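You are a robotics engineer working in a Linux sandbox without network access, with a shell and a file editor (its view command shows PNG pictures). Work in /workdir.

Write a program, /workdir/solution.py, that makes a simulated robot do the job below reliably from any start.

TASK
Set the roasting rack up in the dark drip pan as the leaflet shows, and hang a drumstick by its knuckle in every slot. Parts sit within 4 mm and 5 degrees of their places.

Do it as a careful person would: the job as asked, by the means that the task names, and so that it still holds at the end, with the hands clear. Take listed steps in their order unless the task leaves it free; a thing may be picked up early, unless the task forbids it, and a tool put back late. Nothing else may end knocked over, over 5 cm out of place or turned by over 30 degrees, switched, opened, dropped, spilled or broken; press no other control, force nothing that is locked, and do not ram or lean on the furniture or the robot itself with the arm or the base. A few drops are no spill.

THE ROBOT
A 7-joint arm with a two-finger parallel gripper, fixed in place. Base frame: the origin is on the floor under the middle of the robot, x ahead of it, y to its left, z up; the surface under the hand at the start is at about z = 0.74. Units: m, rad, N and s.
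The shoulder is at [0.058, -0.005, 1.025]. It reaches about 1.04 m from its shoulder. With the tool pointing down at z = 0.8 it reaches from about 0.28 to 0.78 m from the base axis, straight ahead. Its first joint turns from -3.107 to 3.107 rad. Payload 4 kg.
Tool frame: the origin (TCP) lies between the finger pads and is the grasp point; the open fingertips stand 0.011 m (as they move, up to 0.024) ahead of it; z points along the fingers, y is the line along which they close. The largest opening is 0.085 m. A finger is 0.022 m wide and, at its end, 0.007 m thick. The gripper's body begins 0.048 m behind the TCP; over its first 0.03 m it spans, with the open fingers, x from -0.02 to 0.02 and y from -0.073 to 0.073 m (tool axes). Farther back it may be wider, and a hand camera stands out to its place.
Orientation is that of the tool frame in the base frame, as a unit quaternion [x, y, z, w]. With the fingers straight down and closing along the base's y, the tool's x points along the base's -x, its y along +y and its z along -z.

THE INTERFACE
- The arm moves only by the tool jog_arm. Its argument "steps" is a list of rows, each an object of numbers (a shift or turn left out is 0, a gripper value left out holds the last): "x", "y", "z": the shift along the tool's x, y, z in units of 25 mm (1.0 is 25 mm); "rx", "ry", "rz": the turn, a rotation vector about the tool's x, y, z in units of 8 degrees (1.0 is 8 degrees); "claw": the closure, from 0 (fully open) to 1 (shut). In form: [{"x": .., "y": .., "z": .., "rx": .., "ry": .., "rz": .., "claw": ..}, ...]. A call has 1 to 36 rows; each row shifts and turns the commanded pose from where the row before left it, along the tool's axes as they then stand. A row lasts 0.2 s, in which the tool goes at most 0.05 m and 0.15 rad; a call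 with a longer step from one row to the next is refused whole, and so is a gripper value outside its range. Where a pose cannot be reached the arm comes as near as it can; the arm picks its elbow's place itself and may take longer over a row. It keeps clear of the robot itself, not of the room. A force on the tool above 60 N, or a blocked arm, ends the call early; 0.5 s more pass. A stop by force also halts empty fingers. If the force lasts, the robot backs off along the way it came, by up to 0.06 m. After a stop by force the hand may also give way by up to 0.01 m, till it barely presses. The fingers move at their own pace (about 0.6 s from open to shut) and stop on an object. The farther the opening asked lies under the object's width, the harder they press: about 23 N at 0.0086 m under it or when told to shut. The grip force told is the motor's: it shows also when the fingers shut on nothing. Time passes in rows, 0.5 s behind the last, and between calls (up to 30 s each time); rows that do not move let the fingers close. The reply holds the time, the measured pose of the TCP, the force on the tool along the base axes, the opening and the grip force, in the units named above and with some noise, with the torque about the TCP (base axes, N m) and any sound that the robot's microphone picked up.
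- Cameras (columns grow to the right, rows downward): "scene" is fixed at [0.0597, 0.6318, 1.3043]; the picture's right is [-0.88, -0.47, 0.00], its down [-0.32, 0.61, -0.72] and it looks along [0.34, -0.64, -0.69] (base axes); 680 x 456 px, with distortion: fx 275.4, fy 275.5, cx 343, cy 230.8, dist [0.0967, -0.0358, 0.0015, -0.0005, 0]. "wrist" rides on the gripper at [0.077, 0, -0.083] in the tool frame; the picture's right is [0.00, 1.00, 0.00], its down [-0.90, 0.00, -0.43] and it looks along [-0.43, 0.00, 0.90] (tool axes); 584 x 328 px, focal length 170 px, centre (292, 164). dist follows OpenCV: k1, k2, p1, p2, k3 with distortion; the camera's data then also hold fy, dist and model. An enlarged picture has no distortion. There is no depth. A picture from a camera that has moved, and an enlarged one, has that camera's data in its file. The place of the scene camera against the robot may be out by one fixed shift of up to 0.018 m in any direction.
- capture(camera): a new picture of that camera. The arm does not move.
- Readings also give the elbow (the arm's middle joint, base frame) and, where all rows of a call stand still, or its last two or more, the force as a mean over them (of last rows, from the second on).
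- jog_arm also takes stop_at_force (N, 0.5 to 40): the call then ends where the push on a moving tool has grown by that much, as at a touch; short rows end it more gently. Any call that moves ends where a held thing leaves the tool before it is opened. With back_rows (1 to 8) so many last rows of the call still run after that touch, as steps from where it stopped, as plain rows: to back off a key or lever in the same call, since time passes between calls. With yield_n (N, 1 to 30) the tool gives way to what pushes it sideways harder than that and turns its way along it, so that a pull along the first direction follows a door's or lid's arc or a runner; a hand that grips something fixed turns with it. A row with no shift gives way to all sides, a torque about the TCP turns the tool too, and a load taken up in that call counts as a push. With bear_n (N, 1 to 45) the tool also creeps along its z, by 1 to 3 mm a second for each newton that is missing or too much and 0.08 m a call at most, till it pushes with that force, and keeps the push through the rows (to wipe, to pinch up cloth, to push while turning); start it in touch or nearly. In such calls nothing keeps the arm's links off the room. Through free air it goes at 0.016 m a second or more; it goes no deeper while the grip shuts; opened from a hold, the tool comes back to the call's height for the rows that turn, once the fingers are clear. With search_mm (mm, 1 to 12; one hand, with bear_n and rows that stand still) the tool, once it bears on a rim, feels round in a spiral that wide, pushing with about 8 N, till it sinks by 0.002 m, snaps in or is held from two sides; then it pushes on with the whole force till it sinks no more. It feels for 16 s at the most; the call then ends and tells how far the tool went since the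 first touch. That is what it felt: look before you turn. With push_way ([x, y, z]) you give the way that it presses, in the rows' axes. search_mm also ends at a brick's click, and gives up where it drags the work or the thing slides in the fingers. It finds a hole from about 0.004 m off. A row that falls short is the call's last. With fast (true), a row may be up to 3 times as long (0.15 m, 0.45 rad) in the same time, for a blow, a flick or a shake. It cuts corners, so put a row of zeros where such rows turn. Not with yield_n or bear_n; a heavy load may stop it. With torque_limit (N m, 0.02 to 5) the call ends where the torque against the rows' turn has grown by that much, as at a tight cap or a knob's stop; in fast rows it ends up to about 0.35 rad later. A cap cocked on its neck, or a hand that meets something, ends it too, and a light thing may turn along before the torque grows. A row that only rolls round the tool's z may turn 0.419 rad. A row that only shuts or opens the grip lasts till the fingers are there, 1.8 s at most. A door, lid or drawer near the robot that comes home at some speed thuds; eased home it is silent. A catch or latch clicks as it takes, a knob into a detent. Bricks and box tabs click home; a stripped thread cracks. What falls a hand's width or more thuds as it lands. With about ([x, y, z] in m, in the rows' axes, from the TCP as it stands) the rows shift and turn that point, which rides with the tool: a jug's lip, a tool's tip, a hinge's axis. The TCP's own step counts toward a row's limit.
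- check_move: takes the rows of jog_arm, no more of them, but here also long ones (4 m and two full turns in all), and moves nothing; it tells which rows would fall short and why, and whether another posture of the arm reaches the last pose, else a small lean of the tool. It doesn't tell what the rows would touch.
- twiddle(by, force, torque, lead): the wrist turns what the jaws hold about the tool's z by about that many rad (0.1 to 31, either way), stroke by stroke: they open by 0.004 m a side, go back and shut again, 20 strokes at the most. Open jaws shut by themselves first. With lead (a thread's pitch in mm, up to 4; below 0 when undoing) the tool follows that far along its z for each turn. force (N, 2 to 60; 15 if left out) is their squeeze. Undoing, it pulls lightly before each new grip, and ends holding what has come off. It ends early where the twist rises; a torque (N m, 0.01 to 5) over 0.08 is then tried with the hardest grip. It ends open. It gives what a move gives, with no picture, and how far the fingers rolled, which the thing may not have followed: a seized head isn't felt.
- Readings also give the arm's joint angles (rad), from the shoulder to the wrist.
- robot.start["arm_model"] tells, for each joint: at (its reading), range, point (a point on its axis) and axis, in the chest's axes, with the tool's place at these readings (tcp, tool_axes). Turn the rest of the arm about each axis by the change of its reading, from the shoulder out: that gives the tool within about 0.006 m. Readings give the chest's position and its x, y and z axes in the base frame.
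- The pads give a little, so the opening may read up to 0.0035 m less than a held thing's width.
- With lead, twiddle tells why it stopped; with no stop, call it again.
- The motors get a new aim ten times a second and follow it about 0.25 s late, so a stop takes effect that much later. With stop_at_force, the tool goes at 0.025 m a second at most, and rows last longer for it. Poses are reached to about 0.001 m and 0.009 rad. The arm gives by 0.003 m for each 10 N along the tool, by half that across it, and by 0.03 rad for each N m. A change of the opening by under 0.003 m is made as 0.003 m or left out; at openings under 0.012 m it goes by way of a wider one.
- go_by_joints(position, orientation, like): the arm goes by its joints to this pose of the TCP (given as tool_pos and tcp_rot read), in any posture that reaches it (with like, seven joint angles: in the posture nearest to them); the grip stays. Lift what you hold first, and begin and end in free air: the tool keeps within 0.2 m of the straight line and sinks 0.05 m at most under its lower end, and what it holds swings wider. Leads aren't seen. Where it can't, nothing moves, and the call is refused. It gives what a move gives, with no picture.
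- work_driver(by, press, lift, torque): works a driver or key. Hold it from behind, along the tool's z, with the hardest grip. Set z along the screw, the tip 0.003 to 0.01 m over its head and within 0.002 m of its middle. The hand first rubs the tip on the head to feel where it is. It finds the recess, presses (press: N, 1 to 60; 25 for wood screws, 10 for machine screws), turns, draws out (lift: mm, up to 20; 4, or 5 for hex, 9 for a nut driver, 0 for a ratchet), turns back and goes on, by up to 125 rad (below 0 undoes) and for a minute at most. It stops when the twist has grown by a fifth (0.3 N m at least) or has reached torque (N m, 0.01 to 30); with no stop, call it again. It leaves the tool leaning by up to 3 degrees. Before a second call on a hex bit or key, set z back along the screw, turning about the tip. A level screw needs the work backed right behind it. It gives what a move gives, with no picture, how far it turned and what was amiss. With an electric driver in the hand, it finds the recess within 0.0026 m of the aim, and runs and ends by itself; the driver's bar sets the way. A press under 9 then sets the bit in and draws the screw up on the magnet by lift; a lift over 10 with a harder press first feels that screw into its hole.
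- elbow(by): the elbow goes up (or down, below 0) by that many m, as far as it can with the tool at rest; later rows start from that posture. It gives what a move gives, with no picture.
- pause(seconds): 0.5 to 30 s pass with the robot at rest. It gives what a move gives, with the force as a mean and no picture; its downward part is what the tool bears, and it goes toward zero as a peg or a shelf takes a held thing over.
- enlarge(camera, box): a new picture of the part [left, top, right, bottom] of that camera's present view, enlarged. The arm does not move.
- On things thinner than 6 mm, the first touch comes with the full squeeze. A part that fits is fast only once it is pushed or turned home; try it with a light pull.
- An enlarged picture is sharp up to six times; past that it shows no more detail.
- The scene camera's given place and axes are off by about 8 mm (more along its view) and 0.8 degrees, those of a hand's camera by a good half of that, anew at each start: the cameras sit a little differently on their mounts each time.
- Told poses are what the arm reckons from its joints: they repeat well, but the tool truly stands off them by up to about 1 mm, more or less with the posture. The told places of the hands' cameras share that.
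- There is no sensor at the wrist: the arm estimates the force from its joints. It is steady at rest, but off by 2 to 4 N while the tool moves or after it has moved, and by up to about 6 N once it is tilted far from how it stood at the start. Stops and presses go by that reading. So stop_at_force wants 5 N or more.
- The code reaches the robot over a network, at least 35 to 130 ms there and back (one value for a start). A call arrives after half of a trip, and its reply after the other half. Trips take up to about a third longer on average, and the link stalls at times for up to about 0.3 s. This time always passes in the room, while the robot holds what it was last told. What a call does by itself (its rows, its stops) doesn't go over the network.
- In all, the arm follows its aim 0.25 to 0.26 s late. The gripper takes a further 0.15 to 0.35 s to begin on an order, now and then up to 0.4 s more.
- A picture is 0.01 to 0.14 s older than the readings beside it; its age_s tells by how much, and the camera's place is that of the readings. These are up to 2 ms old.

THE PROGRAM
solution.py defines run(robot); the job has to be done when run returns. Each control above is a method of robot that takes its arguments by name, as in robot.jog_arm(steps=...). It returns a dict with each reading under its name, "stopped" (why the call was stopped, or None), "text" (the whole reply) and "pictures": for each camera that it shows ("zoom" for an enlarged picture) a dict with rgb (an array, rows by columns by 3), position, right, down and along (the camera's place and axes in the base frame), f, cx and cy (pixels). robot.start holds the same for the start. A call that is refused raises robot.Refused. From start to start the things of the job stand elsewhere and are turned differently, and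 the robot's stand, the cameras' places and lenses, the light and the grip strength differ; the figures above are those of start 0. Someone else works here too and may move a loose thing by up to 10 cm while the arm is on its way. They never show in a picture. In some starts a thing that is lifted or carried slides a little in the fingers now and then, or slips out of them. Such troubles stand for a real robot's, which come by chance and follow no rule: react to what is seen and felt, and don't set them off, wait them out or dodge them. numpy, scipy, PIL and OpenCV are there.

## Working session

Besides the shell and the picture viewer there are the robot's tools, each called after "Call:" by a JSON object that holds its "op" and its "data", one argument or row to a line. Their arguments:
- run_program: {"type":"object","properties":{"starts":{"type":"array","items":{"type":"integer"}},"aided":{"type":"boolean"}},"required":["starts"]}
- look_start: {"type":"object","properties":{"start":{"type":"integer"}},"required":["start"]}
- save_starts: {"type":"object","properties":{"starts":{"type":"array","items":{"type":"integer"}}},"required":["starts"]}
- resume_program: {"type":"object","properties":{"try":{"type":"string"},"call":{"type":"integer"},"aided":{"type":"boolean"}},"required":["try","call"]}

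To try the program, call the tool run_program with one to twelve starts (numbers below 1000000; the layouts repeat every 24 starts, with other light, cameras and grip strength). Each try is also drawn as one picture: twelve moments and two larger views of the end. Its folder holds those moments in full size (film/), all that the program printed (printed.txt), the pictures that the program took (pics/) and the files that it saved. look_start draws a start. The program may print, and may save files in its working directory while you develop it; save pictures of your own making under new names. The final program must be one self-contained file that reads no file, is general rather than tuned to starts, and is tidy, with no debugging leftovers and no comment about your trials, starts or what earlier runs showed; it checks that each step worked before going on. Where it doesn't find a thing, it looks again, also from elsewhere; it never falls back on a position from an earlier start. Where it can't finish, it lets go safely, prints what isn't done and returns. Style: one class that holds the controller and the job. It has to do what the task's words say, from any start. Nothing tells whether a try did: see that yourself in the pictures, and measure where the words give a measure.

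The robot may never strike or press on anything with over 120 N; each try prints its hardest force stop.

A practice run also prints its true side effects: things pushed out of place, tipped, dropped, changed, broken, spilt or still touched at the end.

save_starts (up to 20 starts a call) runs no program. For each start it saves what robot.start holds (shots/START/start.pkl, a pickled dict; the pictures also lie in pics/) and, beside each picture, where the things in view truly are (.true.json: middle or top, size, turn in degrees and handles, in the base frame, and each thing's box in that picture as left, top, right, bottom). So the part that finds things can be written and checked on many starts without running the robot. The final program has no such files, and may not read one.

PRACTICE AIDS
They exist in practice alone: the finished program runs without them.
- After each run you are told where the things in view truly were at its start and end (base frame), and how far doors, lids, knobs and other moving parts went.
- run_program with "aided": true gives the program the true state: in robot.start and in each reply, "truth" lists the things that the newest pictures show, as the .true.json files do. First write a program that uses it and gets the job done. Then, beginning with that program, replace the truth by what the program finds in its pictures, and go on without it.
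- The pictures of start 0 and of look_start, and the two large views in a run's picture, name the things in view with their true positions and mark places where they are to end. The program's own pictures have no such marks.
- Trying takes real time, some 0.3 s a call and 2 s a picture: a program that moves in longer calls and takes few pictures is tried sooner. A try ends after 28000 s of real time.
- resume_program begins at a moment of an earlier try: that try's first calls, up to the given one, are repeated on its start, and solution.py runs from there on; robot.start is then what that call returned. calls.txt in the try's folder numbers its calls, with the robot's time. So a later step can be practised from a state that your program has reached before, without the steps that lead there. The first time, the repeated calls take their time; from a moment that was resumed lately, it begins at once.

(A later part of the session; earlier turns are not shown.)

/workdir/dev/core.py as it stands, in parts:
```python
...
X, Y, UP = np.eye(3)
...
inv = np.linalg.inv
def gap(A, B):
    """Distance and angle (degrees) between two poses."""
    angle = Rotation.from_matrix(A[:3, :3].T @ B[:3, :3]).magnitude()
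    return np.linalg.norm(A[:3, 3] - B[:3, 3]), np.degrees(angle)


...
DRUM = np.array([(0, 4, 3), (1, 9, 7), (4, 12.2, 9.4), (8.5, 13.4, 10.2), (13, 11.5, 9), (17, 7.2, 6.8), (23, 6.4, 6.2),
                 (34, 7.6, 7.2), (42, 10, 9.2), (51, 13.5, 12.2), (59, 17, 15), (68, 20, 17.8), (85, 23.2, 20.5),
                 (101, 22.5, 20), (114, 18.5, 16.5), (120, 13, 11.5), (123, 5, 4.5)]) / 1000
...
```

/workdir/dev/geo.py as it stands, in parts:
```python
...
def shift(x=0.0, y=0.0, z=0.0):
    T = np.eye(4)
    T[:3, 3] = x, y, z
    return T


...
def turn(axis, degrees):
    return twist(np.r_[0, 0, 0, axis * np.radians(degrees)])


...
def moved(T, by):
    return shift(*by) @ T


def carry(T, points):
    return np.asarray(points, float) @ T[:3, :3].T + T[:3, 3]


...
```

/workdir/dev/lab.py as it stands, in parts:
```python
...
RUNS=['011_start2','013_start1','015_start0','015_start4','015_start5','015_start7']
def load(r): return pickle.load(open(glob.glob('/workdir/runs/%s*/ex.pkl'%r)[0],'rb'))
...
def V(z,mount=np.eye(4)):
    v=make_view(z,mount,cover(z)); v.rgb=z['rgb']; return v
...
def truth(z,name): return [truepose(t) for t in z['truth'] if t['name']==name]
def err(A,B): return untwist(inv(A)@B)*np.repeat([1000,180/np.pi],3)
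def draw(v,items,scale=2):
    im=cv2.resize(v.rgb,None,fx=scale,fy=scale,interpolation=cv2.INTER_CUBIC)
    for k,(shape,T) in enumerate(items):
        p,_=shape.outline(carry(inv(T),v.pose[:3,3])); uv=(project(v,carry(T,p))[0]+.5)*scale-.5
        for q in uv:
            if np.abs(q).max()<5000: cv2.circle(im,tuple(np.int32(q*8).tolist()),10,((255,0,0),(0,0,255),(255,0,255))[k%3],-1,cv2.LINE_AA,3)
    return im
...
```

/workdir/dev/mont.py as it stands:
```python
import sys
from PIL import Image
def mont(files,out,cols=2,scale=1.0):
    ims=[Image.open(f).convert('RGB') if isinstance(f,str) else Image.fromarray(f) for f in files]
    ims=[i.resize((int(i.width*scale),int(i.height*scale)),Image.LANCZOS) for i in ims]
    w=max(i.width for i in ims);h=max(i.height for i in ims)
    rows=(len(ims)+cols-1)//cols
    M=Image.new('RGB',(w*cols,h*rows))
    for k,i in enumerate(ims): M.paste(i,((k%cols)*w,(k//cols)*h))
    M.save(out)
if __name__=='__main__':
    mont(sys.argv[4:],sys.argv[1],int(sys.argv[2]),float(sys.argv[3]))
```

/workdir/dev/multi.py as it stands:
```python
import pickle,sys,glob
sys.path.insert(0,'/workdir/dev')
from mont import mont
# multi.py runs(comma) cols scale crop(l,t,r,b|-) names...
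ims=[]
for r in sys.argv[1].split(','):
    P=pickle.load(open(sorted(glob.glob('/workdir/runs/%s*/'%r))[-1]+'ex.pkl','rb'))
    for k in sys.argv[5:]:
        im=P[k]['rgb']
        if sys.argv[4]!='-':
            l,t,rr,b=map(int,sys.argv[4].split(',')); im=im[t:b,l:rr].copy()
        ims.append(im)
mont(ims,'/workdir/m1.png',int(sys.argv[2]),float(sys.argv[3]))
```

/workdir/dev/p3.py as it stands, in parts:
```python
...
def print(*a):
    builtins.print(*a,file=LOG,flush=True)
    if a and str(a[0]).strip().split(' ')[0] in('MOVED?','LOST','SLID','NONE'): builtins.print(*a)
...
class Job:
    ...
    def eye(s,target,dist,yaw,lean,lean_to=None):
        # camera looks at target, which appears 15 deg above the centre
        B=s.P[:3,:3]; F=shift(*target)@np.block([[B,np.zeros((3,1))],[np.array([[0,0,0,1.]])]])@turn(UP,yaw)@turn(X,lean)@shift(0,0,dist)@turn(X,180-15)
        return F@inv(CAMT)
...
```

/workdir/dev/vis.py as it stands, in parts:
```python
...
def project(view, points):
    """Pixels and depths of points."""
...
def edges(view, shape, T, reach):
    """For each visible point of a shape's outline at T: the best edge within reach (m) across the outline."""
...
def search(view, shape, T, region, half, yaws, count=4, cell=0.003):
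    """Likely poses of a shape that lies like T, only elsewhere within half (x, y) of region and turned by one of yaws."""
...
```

View /workdir/m1.png

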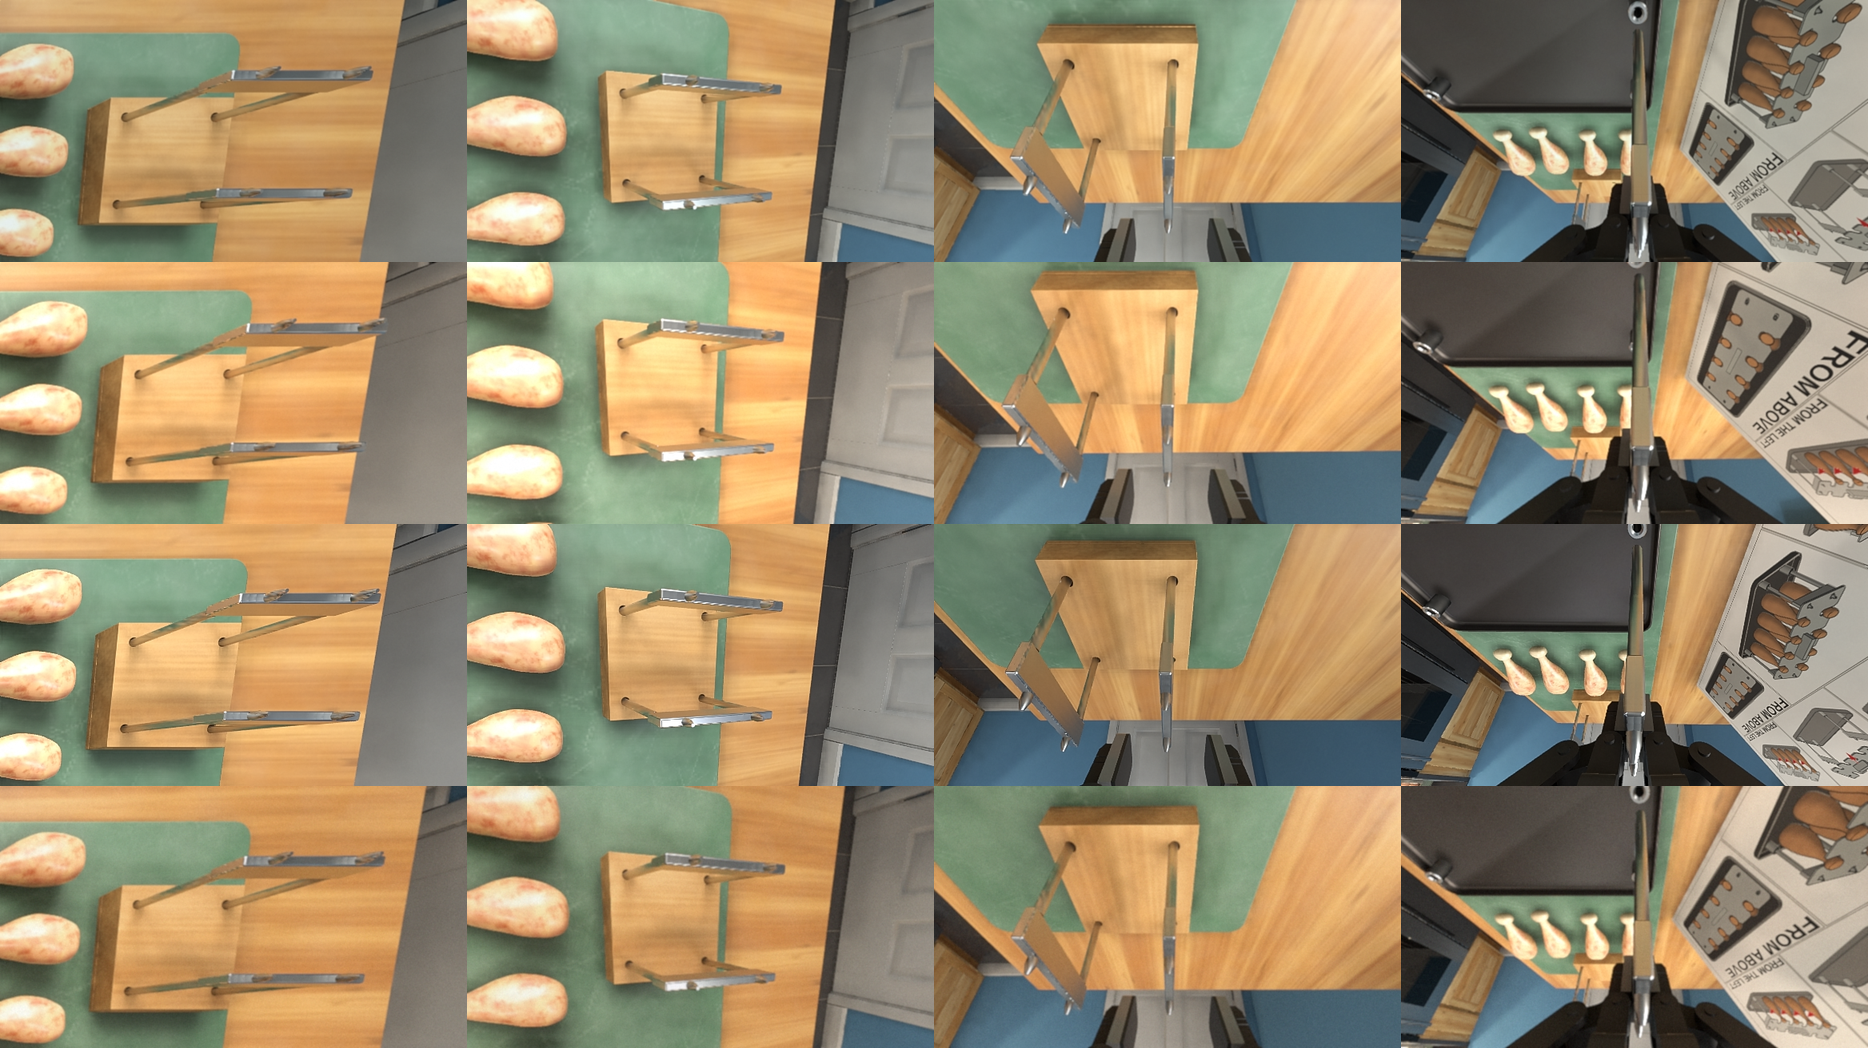

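```bash
cd /workdir/dev; cat > /tmp/t1.py <<'E'
exec(open('/workdir/dev/lab.py').read())
M=pickle.load(open('/workdir/dev/mounts.pkl','rb')); ims=[]
for r in RUNS:
    D=load(r); m,P=M[r]
    if 'stand0' not in D: continue
    St=truth(D['stand0'],'frame stand'); Fs=truth(D['stand0'],'steel leg frame')
    if r==RUNS[2]: print([t for t in D['stand0']['truth'] if 'frame' in t['name']])
    St=St[0]
    print(r,'stand in pan',err(P,St))
    v=V(D['stand1'],m); v0=V(D['stand0'],m)
    c=search(v,STAND,shift(0,0,BOARD+.03)@moved(P,-P[:3,3]),P@shift(.35,.03),(.1,.1),np.arange(-45,45,3.))
    print(' search',[(np.round(err(St,T)[[0,1,5]]),round(float(s),2)) for T,s in c])
    S,s=fit([v,v0],STAND,c[0][0],(5,5,1,.2,.2,3)); print(' stand',err(St,S),s)
    items=[(STAND,S)]
    for k in(1,-1):
        F0=S@shift(0,k*.04,.097); F,s=fit([v,v0],FRAME,F0,(2,4,1,3,1,2),(.006,.004,.003,.002,.0015))
        Ft=min(Fs,key=lambda T:gap(T,F)[0]); print('  frame',err(Ft,F),round(s,2),'in stand',err(S,F))
        items.append((FRAME,F))
    ims+=[draw(v0,items,1.5),draw(v,items,1.5),draw(V(D['fprez0'],m),items,1.5)]
mont(ims[:9],'/workdir/m1.png',3,0.75)
E
python /tmp/t1.py
```

```text
Traceback (most recent call last):
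  File "/tmp/t1.py", line 8, in <module>
    St=St[0]
       ~~^^^
IndexError: list index out of range
```

```bash
cd /workdir/dev; python - <<'E'
exec(open('/workdir/dev/lab.py').read())
for r in RUNS:
    D=load(r)
    print(r,[k for k in D][:22])
    for k in D:
        t=[t for t in D[k]['truth'] or [] if 'stand' in t['name']]
        if t: print(k,t); break
D=load('015_start0'); print([t for t in D['stand0']['truth'] if 'frame' in t['name']])
import json
print([t for t in json.load(open(glob.glob('/workdir/shots/0/*scene*.true.json')[0] if glob.glob('/workdir/shots/0/*scene*.true.json') else glob.glob('/workdir/shots/0/*/*scene*.true.json')[0])) if 'frame' in str(t)])
E
```

```text
011_start2 ['ov0', 'cal0', 'cal1', 'cal2', 'cal3', 'cal4', 'ov1', 'fpre0', 'fprez0', 'fupz0', 'fhi0', 'fhiz0', 'flo0', 'floz0', 'fdone0', 'ovf0', 'fpre1', 'fprez1', 'fupz1', 'fhi1', 'fhiz1', 'flo1']
cal0 [{'name': 'frame stand', 'centre': [0.821, -0.029, 0.767], 'size': [0.115, 0.115, 0.03], 'yaw': -47.0, 'tilt': 0, 'foot_top_z': [0.752, 0.782]}]
013_start1 ['ov0', 'cal0', 'cal1', 'cal2', 'cal3', 'cal4', 'ov1', 'stand0', 'stand1', 'stand1f', 'fpre0', 'fprez0', 'fupz0', 'fhi0', 'fhiz0', 'flo0', 'floz0', 'fdone0', 'ovf0', 'fpre1', 'fprez1', 'fupz1']
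cal0 [{'name': 'frame stand', 'centre': [0.771, 0.057, 0.767], 'size': [0.115, 0.115, 0.03], 'yaw': -43.0, 'tilt': 0, 'foot_top_z': [0.752, 0.782]}]
015_start0 ['x', 'ov0', 'cal0', 'cal1', 'cal2', 'cal3', 'cal4', 'ov1', 'stand0', 'stand1', 'fpre0', 'fprez0', 'fupz0', 'fhi0', 'fhiz0', 'flo0', 'floz0', 'fdone0', 'ovf0', 'fpre1', 'fprez1', 'fupz1']
x [{'name': 'frame stand', 'centre': [0.78, -0.049, 0.767], 'size': [0.115, 0.115, 0.03], 'yaw': -45.0, 'tilt': 0, 'foot_top_z': [0.752, 0.782]}]
015_start4 ['x', 'ov0', 'cal0', 'cal1', 'cal2', 'cal3', 'cal4', 'ov1', 'stand0', 'stand1', 'fpre0', 'fprez0', 'fupz0', 'fhi0', 'fhiz0', 'flo0', 'floz0', 'fdone0', 'ovf0', 'fpre1', 'fprez1', 'fupz1']
cal0 [{'name': 'frame stand', 'centre': [0.827, -0.039, 0.767], 'size': [0.115, 0.115, 0.03], 'yaw': -46.0, 'tilt': 0, 'foot_top_z': [0.752, 0.782]}]
015_start5 ['x', 'ov0', 'cal0', 'cal1', 'cal2', 'cal3', 'cal4', 'ov1', 'stand0', 'stand1', 'fpre0', 'fprez0', 'fupz0', 'fhi0', 'fhiz0', 'flo0', 'floz0', 'fdone0', 'ovf0', 'fpre1', 'fprez1', 'fupz1']
cal0 [{'name': 'frame stand', 'centre': [0.789, 0.01, 0.767], 'size': [0.115, 0.115, 0.03], 'yaw': -46.0, 'tilt': 0, 'foot_top_z': [0.752, 0.782]}]
015_start7 ['x', 'ov0', 'cal0', 'cal1', 'cal2', 'cal3', 'cal4', 'ov1', 'stand0', 'stand1', 'fpre0', 'fprez0', 'fupz0', 'fhi0', 'fhiz0', 'flo0', 'floz0', 'fdone0', 'ovf0', 'fpre1', 'fprez1', 'fupz1']
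x [{'name': 'frame stand', 'centre': [0.818, 0.076, 0.767], 'size': [0.115, 0.115, 0.03], 'yaw': -46.0, 'tilt': 0, 'foot_top_z': [0.752, 0.782]}]
[{'name': 'steel leg frame', 'centre': [0.751, -0.078, 0.824], 'size': [0.098, 0.007, 0.133], 'yaw': -45.0, 'tilt': 2, 'foot_top_z': [0.757, 0.89]}, {'name': 'steel leg frame', 'centre': [0.808, -0.022, 0.824], 'size': [0.098, 0.007, 0.133], 'yaw': -45.0, 'tilt': 2, 'foot_top_z': [0.757, 0.89]}]
[]
```

```bash
cd /workdir/dev; sed -i "s/St=truth(D\['stand0'\],'frame stand')/St=truth(D['cal0'],'frame stand')/" /tmp/t1.py; python /tmp/t1.py
```

```text
013_start1 stand in pan [350.74  26.82  30.34  -0.07   0.    -0.33]
 search [(array([-1.,  0.,  0.]), 0.53), (array([-1., 27.,  0.]), 0.24), (array([95., -5.,  0.]), 0.23), (array([53., -2.,  0.]), 0.2)]
 stand [ 0.3   3.31 -1.68  0.42 -0.23  0.55] 0.678702
  frame [ 1.77  1.78 -2.97  2.3  -0.75  0.21] 0.49 in stand [ 2.13 37.37 95.93  1.87 -0.53 -0.35]
  frame [ 9.41  2.39 -9.89  2.07 -0.05  1.23] 0.51 in stand [  8.3  -42.05  89.58   1.65   0.17   0.67]
[{'name': 'steel leg frame', 'centre': [0.751, -0.078, 0.824], 'size': [0.098, 0.007, 0.133], 'yaw': -45.0, 'tilt': 2, 'foot_top_z': [0.757, 0.89]}, {'name': 'steel leg frame', 'centre': [0.808, -0.022, 0.824], 'size': [0.098, 0.007, 0.133], 'yaw': -45.0, 'tilt': 2, 'foot_top_z': [0.757, 0.89]}]
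015_start0 stand in pan [349.63  29.86  29.85  -0.07  -0.     0.49]
 search [(array([ 0.,  0., -0.]), 0.55), (array([84., -1., -0.]), 0.24), (array([ 1., 27., -0.]), 0.23), (array([54., -3., -0.]), 0.2)]
 stand [ 0.34 -0.26  0.5   0.05 -0.05 -0.47] 0.6696297
  frame [ 5.05 -1.08 -4.91  2.03 -0.67 -0.88] 0.7 in stand [ 5.19 38.19 92.05  1.98 -0.61 -0.41]
  frame [ 1.87 -2.61 -2.32  1.29 -0.05 -0.48] 0.74 in stand [  1.98 -43.27  94.71   1.24   0.01  -0.01]
015_start4 stand in pan [349.92  32.47  29.47  -0.03   0.02   0.03]
 search [(array([ 0.,  1., -0.]), 0.51), (array([90., -5., -6.]), 0.25), (array([-3., 25., -0.]), 0.22), (array([ -3., -23.,  -3.]), 0.21)]
 stand [-0.65 -2.96  1.24  0.07  0.09  0.1 ] 0.67976195
  frame [ 6.05 -0.53 -8.4   2.37 -1.82 -0.87] 0.51 in stand [ 5.96 40.7  87.83  2.3  -1.92 -0.97]
  frame [ 5.63 -3.74 -6.6   1.11  0.93  0.16] 0.7 in stand [  6.08 -42.41  89.72   1.04   0.84   0.07]
015_start5 stand in pan [350.81  28.91  30.87   0.02  -0.03  -0.34]
 search [(array([-1.,  1.,  0.]), 0.54), (array([83.,  2.,  0.]), 0.24), (array([-1., 28.,  0.]), 0.23), (array([ -4., -23.,  -3.]), 0.19)]
 stand [ 1.01  0.5  -3.26 -0.24 -0.24  0.31] 0.7635163
  frame [ 1.91  0.01 -3.61  1.78 -0.19  0.02] 0.67 in stand [ 1.56 36.57 97.3   2.02  0.04 -0.29]
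  frame [ 0.69 -1.32 -1.18  1.16  0.29  0.28] 0.72 in stand [ -0.13 -43.97  99.39   1.4    0.53  -0.03]
015_start7 stand in pan [347.72  33.04  29.53  -0.04   0.03   0.03]
 search [(array([ 2., -0., -0.]), 0.49), (array([89., -0.,  3.]), 0.24), (array([-1., 24., -0.]), 0.22), (array([ -1., -24.,  -3.]), 0.22)]
 stand [ 0.59 -4.2   3.28  0.01  0.12  0.07] 0.5032029
  frame [ 7.1  -1.7  -6.55  3.11 -4.01 -1.58] 0.52 in stand [ 6.44 39.98 87.68  3.1  -4.13 -1.65]
  frame [ 5.87 -3.94 -6.62  0.99 -0.21  0.14] 0.72 in stand [  5.78 -42.16  87.62   0.98  -0.33   0.07]
```

View /workdir/m1.png

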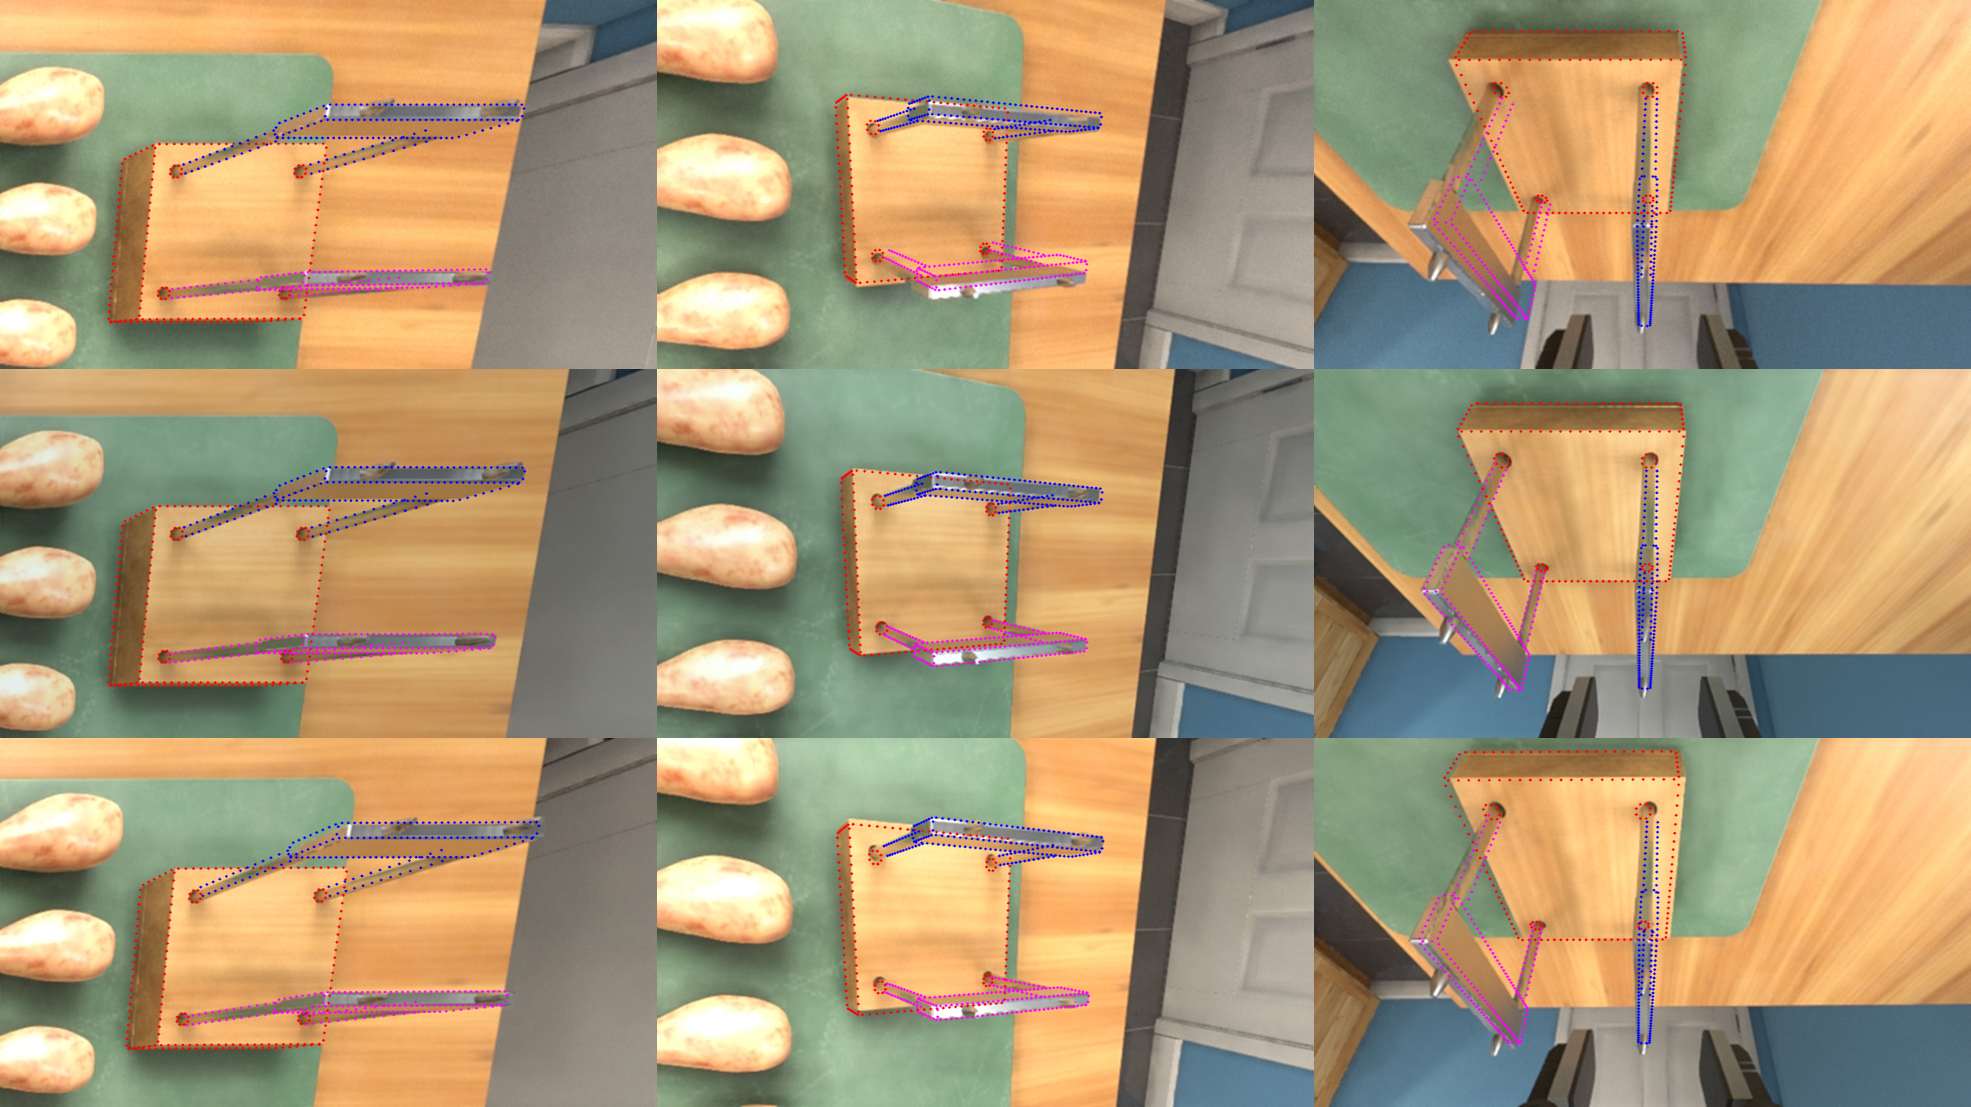

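```bash
cd /workdir/dev; cat > /tmp/t1.py <<'E'
exec(open('/workdir/dev/lab.py').read())
M=pickle.load(open('/workdir/dev/mounts.pkl','rb')); ims=[]
for r in RUNS:
    D=load(r); m,P=M[r]
    if 'stand0' not in D: continue
    St=truth(D['cal0'],'frame stand')[0]; print(r,'mount',err(np.eye(4),m))
    for k in ('ov0','ov1','stand0','stand1','fpre0','fprez0','fpre1','fprez1','ovf0','ovf1'):
        v=V(D[k],m); S,s=fit([v],STAND,St@shift(.002,-.002),(5,5,0,0,0,3)); print('  %-7s'%k,err(St,S)[[0,1,5]],round(s,2),D[k].get('age_s'),'f %.0f'%v.f)
E
python /tmp/t1.py
```

```text
013_start1 mount [-1.34 -4.72  5.05 -0.17  0.38 -0.27]
  ov0     [-0.59  2.85  0.37] 0.9 0.107 f 170
  ov1     [-1.01  2.79  0.42] 0.9 0.116 f 170
  stand0  [-1.18  2.85  0.36] 0.76 0.106 f 485
  stand1  [-0.07  1.32  0.33] 0.81 0.109 f 393
  fpre0   [-0.06  1.16  0.28] 0.85 0.116 f 170
  fprez0  [-0.66  1.16  0.26] 0.77 0.129 f 292
  fpre1   [-1.64 -0.25  0.02] 0.93 0.124 f 170
  fprez1  [-1.15 -0.01  0.11] 0.91 0.114 f 292
  ovf0    [-1.14  2.73  0.47] 0.96 0.101 f 170
  ovf1    [-1.22  1.21  0.22] 0.99 0.126 f 170
015_start0 mount [-2.42 -3.04 -0.27 -0.23 -0.13  0.39]
  ov0     [ 1.22 -0.08 -0.34] 0.91 0.045 f 170
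  ov1     [ 0.96 -0.18 -0.25] 0.92 0.045 f 170
  stand0  [ 0.9  -0.35 -0.39] 0.76 0.037 f 488
  stand1  [ 0.43  0.8  -0.45] 0.81 0.026 f 393
  fpre0   [-0.04  0.74 -0.32] 0.87 0.04 f 170
  fprez0  [ 0.12  0.75 -0.38] 0.86 0.032 f 293
  fpre1   [ 0.24  0.32 -0.49] 0.91 0.033 f 170
  fprez1  [ 0.29  0.37 -0.5 ] 0.9 0.022 f 293
  ovf0    [ 1.44 -0.09 -0.19] 0.97 0.03 f 170
  ovf1    [ 1.38 -0.09 -0.3 ] 0.97 0.036 f 170
015_start4 mount [-2.59  3.81  5.15 -0.47  0.2   0.07]
  ov0     [ 0.59 -2.67  0.27] 0.93 0.04 f 170
  ov1     [ 0.72 -2.73  0.32] 0.93 0.028 f 170
  stand0  [ 0.57 -2.76  0.03] 0.8 0.031 f 476
  stand1  [-0.35 -0.23 -0.07] 0.8 0.036 f 394
  fpre0   [-0.87  0.18  0.04] 0.9 0.017 f 170
  fprez0  [-0.96  0.15  0.07] 0.87 0.044 f 291
  fpre1   [-0.66 -1.   -0.46] 0.92 0.018 f 170
  fprez1  [-0.63 -0.97 -0.44] 0.89 0.031 f 293
  ovf0    [ 0.41 -3.59 -0.03] 0.98 0.039 f 170
  ovf1    [ 0.01 -5.07 -0.25] 0.97 0.032 f 170
015_start5 mount [-0.19 -1.37  2.01 -0.73 -0.13 -0.6 ]
  ov0     [-1.06  0.    0.7 ] 0.93 0.103 f 170
  ov1     [-1.87 -0.13  0.67] 0.93 0.106 f 170
  stand0  [-1.75 -0.16  0.53] 0.83 0.099 f 481
  stand1  [ 0.24 -0.    0.17] 0.74 0.123 f 394
  fpre0   [-0.74  0.29  0.48] 0.9 0.11 f 170
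  fprez0  [-0.89 -0.04  0.53] 0.71 0.113 f 293
  fpre1   [-1.18 -1.12 -0.18] 0.91 0.122 f 170
  fprez1  [-1.11 -1.54 -0.2 ] 0.87 0.116 f 293
  ovf0    [-1.5  -1.35  0.24] 0.92 0.116 f 170
  ovf1    [-1.96 -2.96  0.29] 0.96 0.101 f 170
015_start7 mount [-3.86  1.47  0.54 -0.17 -0.08  0.02]
  ov0     [ 4.38 -3.3   0.25] 0.9 0.139 f 170
  ov1     [ 3.91 -3.53  0.42] 0.91 0.117 f 170
  stand0  [ 3.79 -3.63  0.05] 0.79 0.12 f 481
  stand1  [ 1.3  -1.21 -0.03] 0.76 0.136 f 395
  fpre0   [2.36 0.08 0.08] 0.87 0.11 f 170
  fprez0  [ 1.47 -0.65  0.19] 0.85 0.123 f 292
  fpre1   [ 1.56 -2.28 -0.22] 0.92 0.126 f 170
  fprez1  [ 2.   -2.23 -0.21] 0.88 0.139 f 293
  ovf0    [ 3.74 -3.82  0.13] 0.97 0.138 f 170
  ovf1    [ 4.2  -4.86 -0.35] 0.99 0.115 f 170
```

```bash
cd /workdir/dev; cat > /tmp/t2.py <<'E'
exec(open('/workdir/dev/lab.py').read())
import time
M=pickle.load(open('/workdir/dev/mounts.pkl','rb')); ims=[]
LIE=shift(0,0,0.770)@turn(X,96)@shift(0,0,.0615)
for r in RUNS[2:]:
    D=load(r); m,P=M[r]; print(r)
    for k in ('ov0','dpre0','dpre5'):
        v=V(D[k],m); Ts=[T for T in truth(D[k],'chicken drumstick') if T[2,3]<.8]; items=[]; out=[]
        for T in Ts:
            res=[fit([v],STICK,T@turn(UP,a),(4,0,4,0,5,0)) for a in (0,180)]
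            i=int(res[1][1]>res[0][1]); A=res[i][0]@turn(UP,-180*i); items.append((STICK,res[i][0]))
            out.append('%s %d %.2f/%.2f'%(np.round(err(T@shift(0,0,-.0615),A@shift(0,0,-.0615))[[0,2,4]],1),i,res[0][1],res[1][1]))
        if k=='ov0':
            t=time.time(); c=search(v,STICK,LIE,P,(.3,.2),np.arange(0,360,6.),12,.004)
            print('  search %.1fs'%(time.time()-t),[(round(float(s),2),int(1000*min(gap(T@shift(0,0,-.06),A@shift(0,0,-.06))[0] for T in Ts)),int(min(gap(T,A) for T in Ts)[1])) for A,s in c])
        else: print('  ',k,out[:4]); ims.append(draw(v,items,1.6))
mont(ims[:4],'/workdir/m1.png',2,1)
E
python /tmp/t2.py
```

```text
015_start0
  search 0.2s [(0.78, 3, 2), (0.76, 2, 1), (0.74, 2, 4), (0.74, 4, 4), (0.72, 3, 0), (0.69, 1, 3), (0.68, 4, 2), (0.65, 3, 1), (0.61, 19, 7), (0.59, 15, 16), (0.59, 11, 15), (0.57, 12, 15)]
   dpre0 ['[ 0.7 -0.2 -0.8] 1 0.62/0.70', '[ 0.5  0.3 -0.5] 1 0.64/0.86', '[1.5 0.2 0.6] 1 0.56/0.82', '[0.5 0.3 0.4] 1 0.54/0.84']
   dpre5 ['[ 2.3  0.9 -2.3] 0 0.23/0.22', '[ 0.  0. -0.] 0 0.00/0.00', '[-2.7 -0.2  2.5] 0 0.70/0.70', '[0. 0. 0.] 0 0.00/0.00']
015_start4
  search 0.2s [(0.75, 2, 2), (0.74, 2, 4), (0.74, 1, 1), (0.71, 4, 1), (0.7, 4, 5), (0.69, 3, 0), (0.69, 1, 3), (0.66, 4, 2), (0.61, 19, 7), (0.6, 11, 19), (0.59, 12, 15), (0.58, 14, 16)]
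   dpre0 ['[-0.7 -2.4 -1.2] 1 0.52/0.71', '[-1.  -1.  -1.4] 1 0.62/0.83', '[-0.5 -1.   0.1] 1 0.56/0.83', '[ 0.4 -0.3  0.7] 1 0.56/0.81']
   dpre5 ['[ 2.2  1.9 -2.2] 1 0.45/0.76', '[ 0.8  1.6 -1.6] 1 0.58/0.74', '[0.2 0.4 0. ] 1 0.53/0.74']
015_start5
  search 0.2s [(0.77, 2, 4), (0.75, 4, 2), (0.74, 3, 1), (0.73, 2, 5), (0.71, 1, 1), (0.7, 2, 4), (0.67, 2, 2), (0.63, 2, 0), (0.6, 17, 10), (0.59, 19, 7), (0.58, 13, 14), (0.57, 13, 15)]
   dpre0 ['[ 1.9  0.9 -0.3] 1 0.54/0.71', '[1.8 1.5 0.5] 1 0.61/0.84', '[0.7 0.3 0.5] 1 0.59/0.83', '[0.4 0.4 1.1] 1 0.57/0.88']
   dpre5 ['[ 0.   1.3 -1.8] 1 0.49/0.78', '[-0.4  0.9 -1. ] 1 0.47/0.98', '[-0.1  0.5  0.2] 1 0.49/0.87']
015_start7
  search 0.2s [(0.77, 3, 2), (0.76, 3, 4), (0.76, 2, 1), (0.74, 2, 0), (0.72, 2, 2), (0.71, 5, 5), (0.7, 1, 3), (0.66, 3, 1), (0.63, 20, 7), (0.59, 14, 15), (0.59, 8, 20), (0.58, 15, 16)]
   dpre0 ['[ 0.1  0.4 -1.3] 1 0.55/0.71', '[ 1.   0.8 -1.1] 1 0.55/0.84', '[0.8 1.5 0.1] 1 0.53/0.85', '[ 1.3  2.2 -0.2] 1 0.56/0.84']
   dpre5 ['[ 2.3 -0.7 -1.7] 1 0.55/0.76', '[ 1.5 -0.8 -1.6] 1 0.56/0.77', '[ 0.4 -1.9 -0.3] 1 0.55/0.72']
```

View /workdir/m1.png

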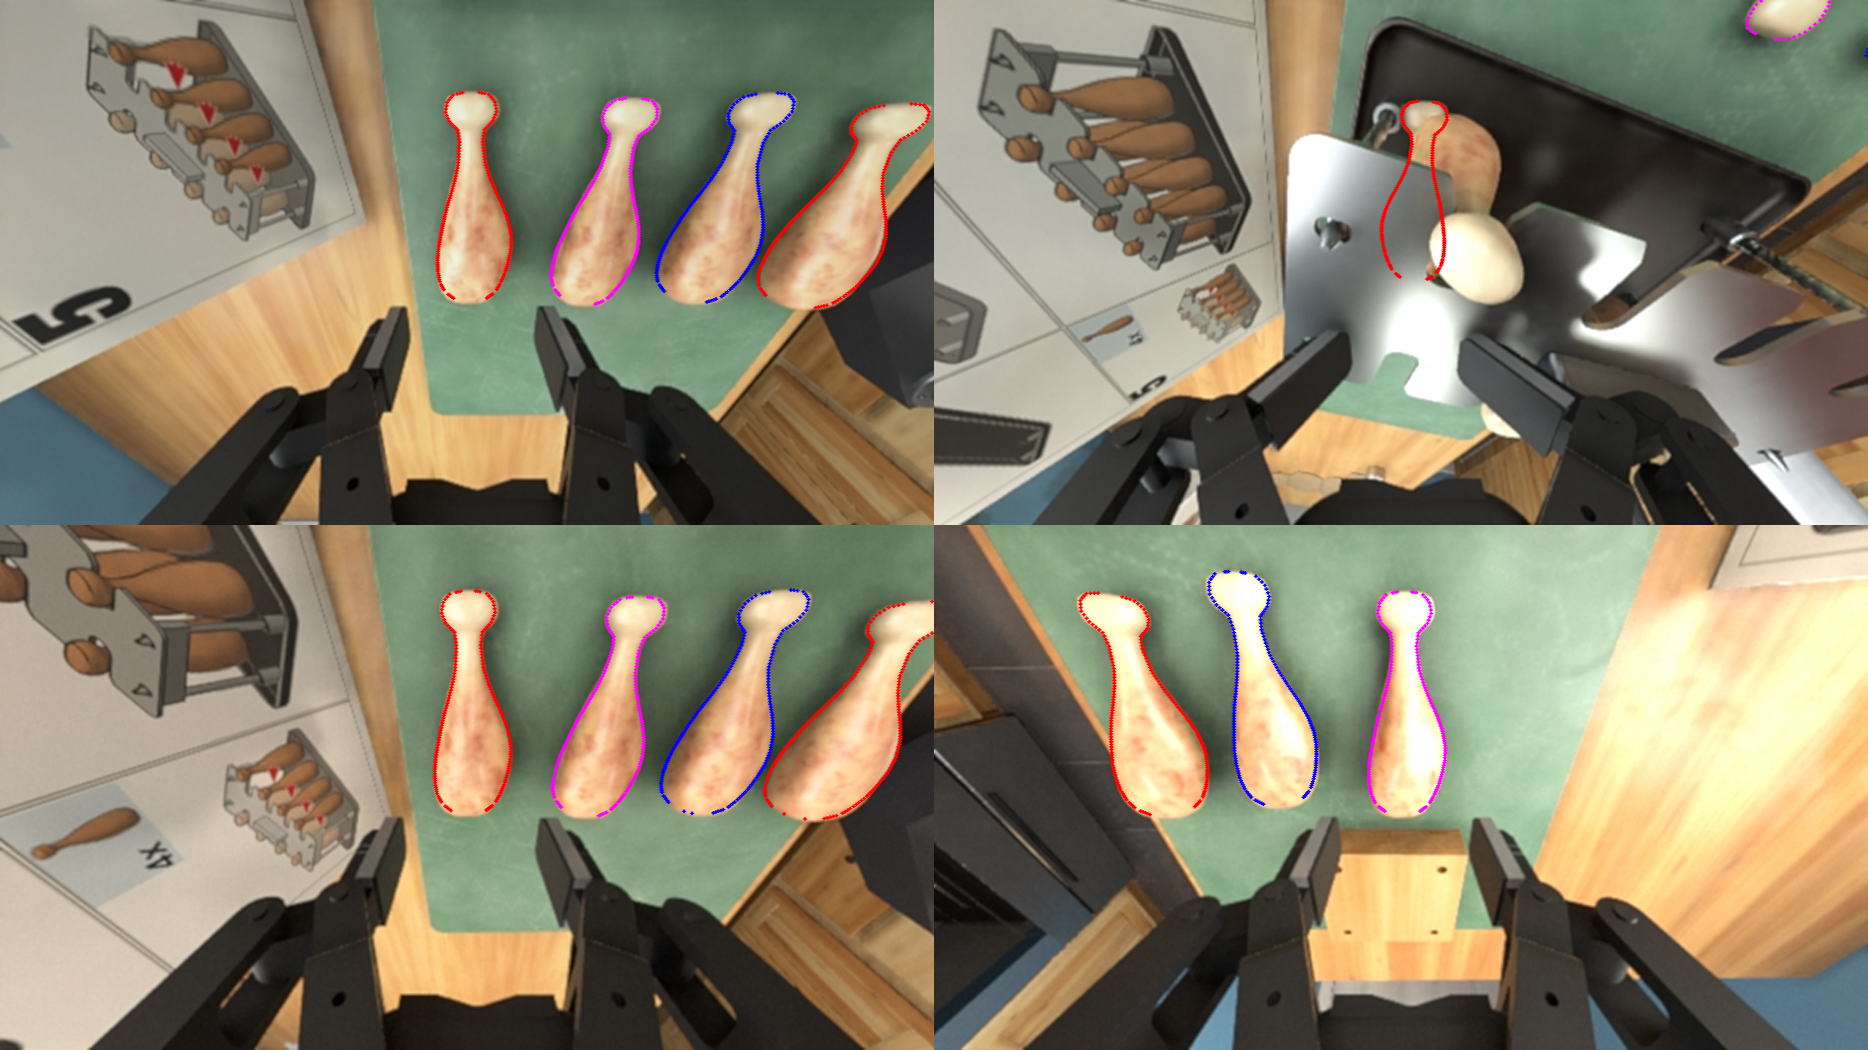

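```bash
cd /workdir/dev; cat > /tmp/t3.py <<'E'
exec(open('/workdir/dev/lab.py').read())
M=pickle.load(open('/workdir/dev/mounts.pkl','rb'))
DRUM[:,3]*=-1
data=[]
for r in RUNS[2:]:
    D=load(r); m,P=M[r]
    for k in D:
        if k.startswith('dpre'):
            v=V(D[k],m)
            for T in truth(D[k],'chicken drumstick'):
                if T[2,3]<.775 and abs(carry(inv(P),T[:3,3])[0])>.1: data.append([v,T,(4,0,4,0,5,0)])
print(len(data))
for it in range(4):
    A=[];B=[]
    for d in data:
        v,T,sp=d; F,s=fit([v],STICK,T,sp)
        if s<.6: continue
        e=edges(v,STICK,F,.002); p=e.points; dd=-p[:,2]
        W=np.array([np.interp(dd,DRUM[:,0],np.eye(len(DRUM))[i]) for i in range(len(DRUM))]).T
        a,b,c=(W@DRUM[:,k] for k in(1,2,3)); cs,sn=(p[:,0]-c)/a,p[:,1]/b
        base=project(v,carry(F,p))[0]
        J=[((project(v,carry(F,p+1e-4*ax))[0]-base)*e.out).sum(1)/1e-4/e.per_metre for ax in (X,Y,UP)]
        w=(e.weight*(abs(e.offset/e.per_metre)<.0015))[:,None]
        A.append(w*np.c_[W*(J[0]*cs)[:,None],W*(J[1]*sn)[:,None],W*J[0][:,None]]); B.append(w[:,0]*e.offset/e.per_metre)
    A=np.vstack(A);B=np.concatenate(B); x=np.linalg.solve(A.T@A+np.eye(A.shape[1])*8,A.T@B); DRUM[:,1:]+=x.reshape(3,-1).T
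    print(len(B),'rms %.2f'%(1000*B.std()))
print(np.round(DRUM*1000,1).T)
E
python /tmp/t3.py; python dev/multi.py 2>/dev/null; cd /workdir; python dev/multi.py 015_start0,015_start4,015_start7 5 0.64 - dup0 dab0 dabz0 dup2 dabz5
```

```text
141
12775 rms 0.55
12889 rms 0.40
12885 rms 0.39
12873 rms 0.39
[[  0.    1.    4.    8.5  13.   17.   23.   34.   42.   51.   59.   68.   77.   85.   93.  101.  108.  114.  120.  123. ]
 [  3.7  10.1  13.4  14.2  11.9   7.3   6.2   8.   10.6  14.1  16.9  19.6  22.   23.4  23.4  22.7  21.3  19.2  15.3   5. ]
 [  2.7   7.4   9.4   9.9   9.3   5.9   5.3   6.8   9.2  12.1  15.3  17.9  19.5  19.9  19.6  19.6  19.3  17.6  13.1   4.5]
 [ -0.1  -0.2  -0.3  -0.2  -0.2  -0.2  -0.2  -0.2  -0.4  -1.   -1.8  -2.6  -2.5  -2.   -1.3  -0.5   0.5   1.1   1.    1. ]]Traceback (most recent call last):
  File "/workdir/dev/multi.py", line 9, in <module>
    im=P[k]['rgb']
       ~^^^
KeyError: 'dabz5'
```

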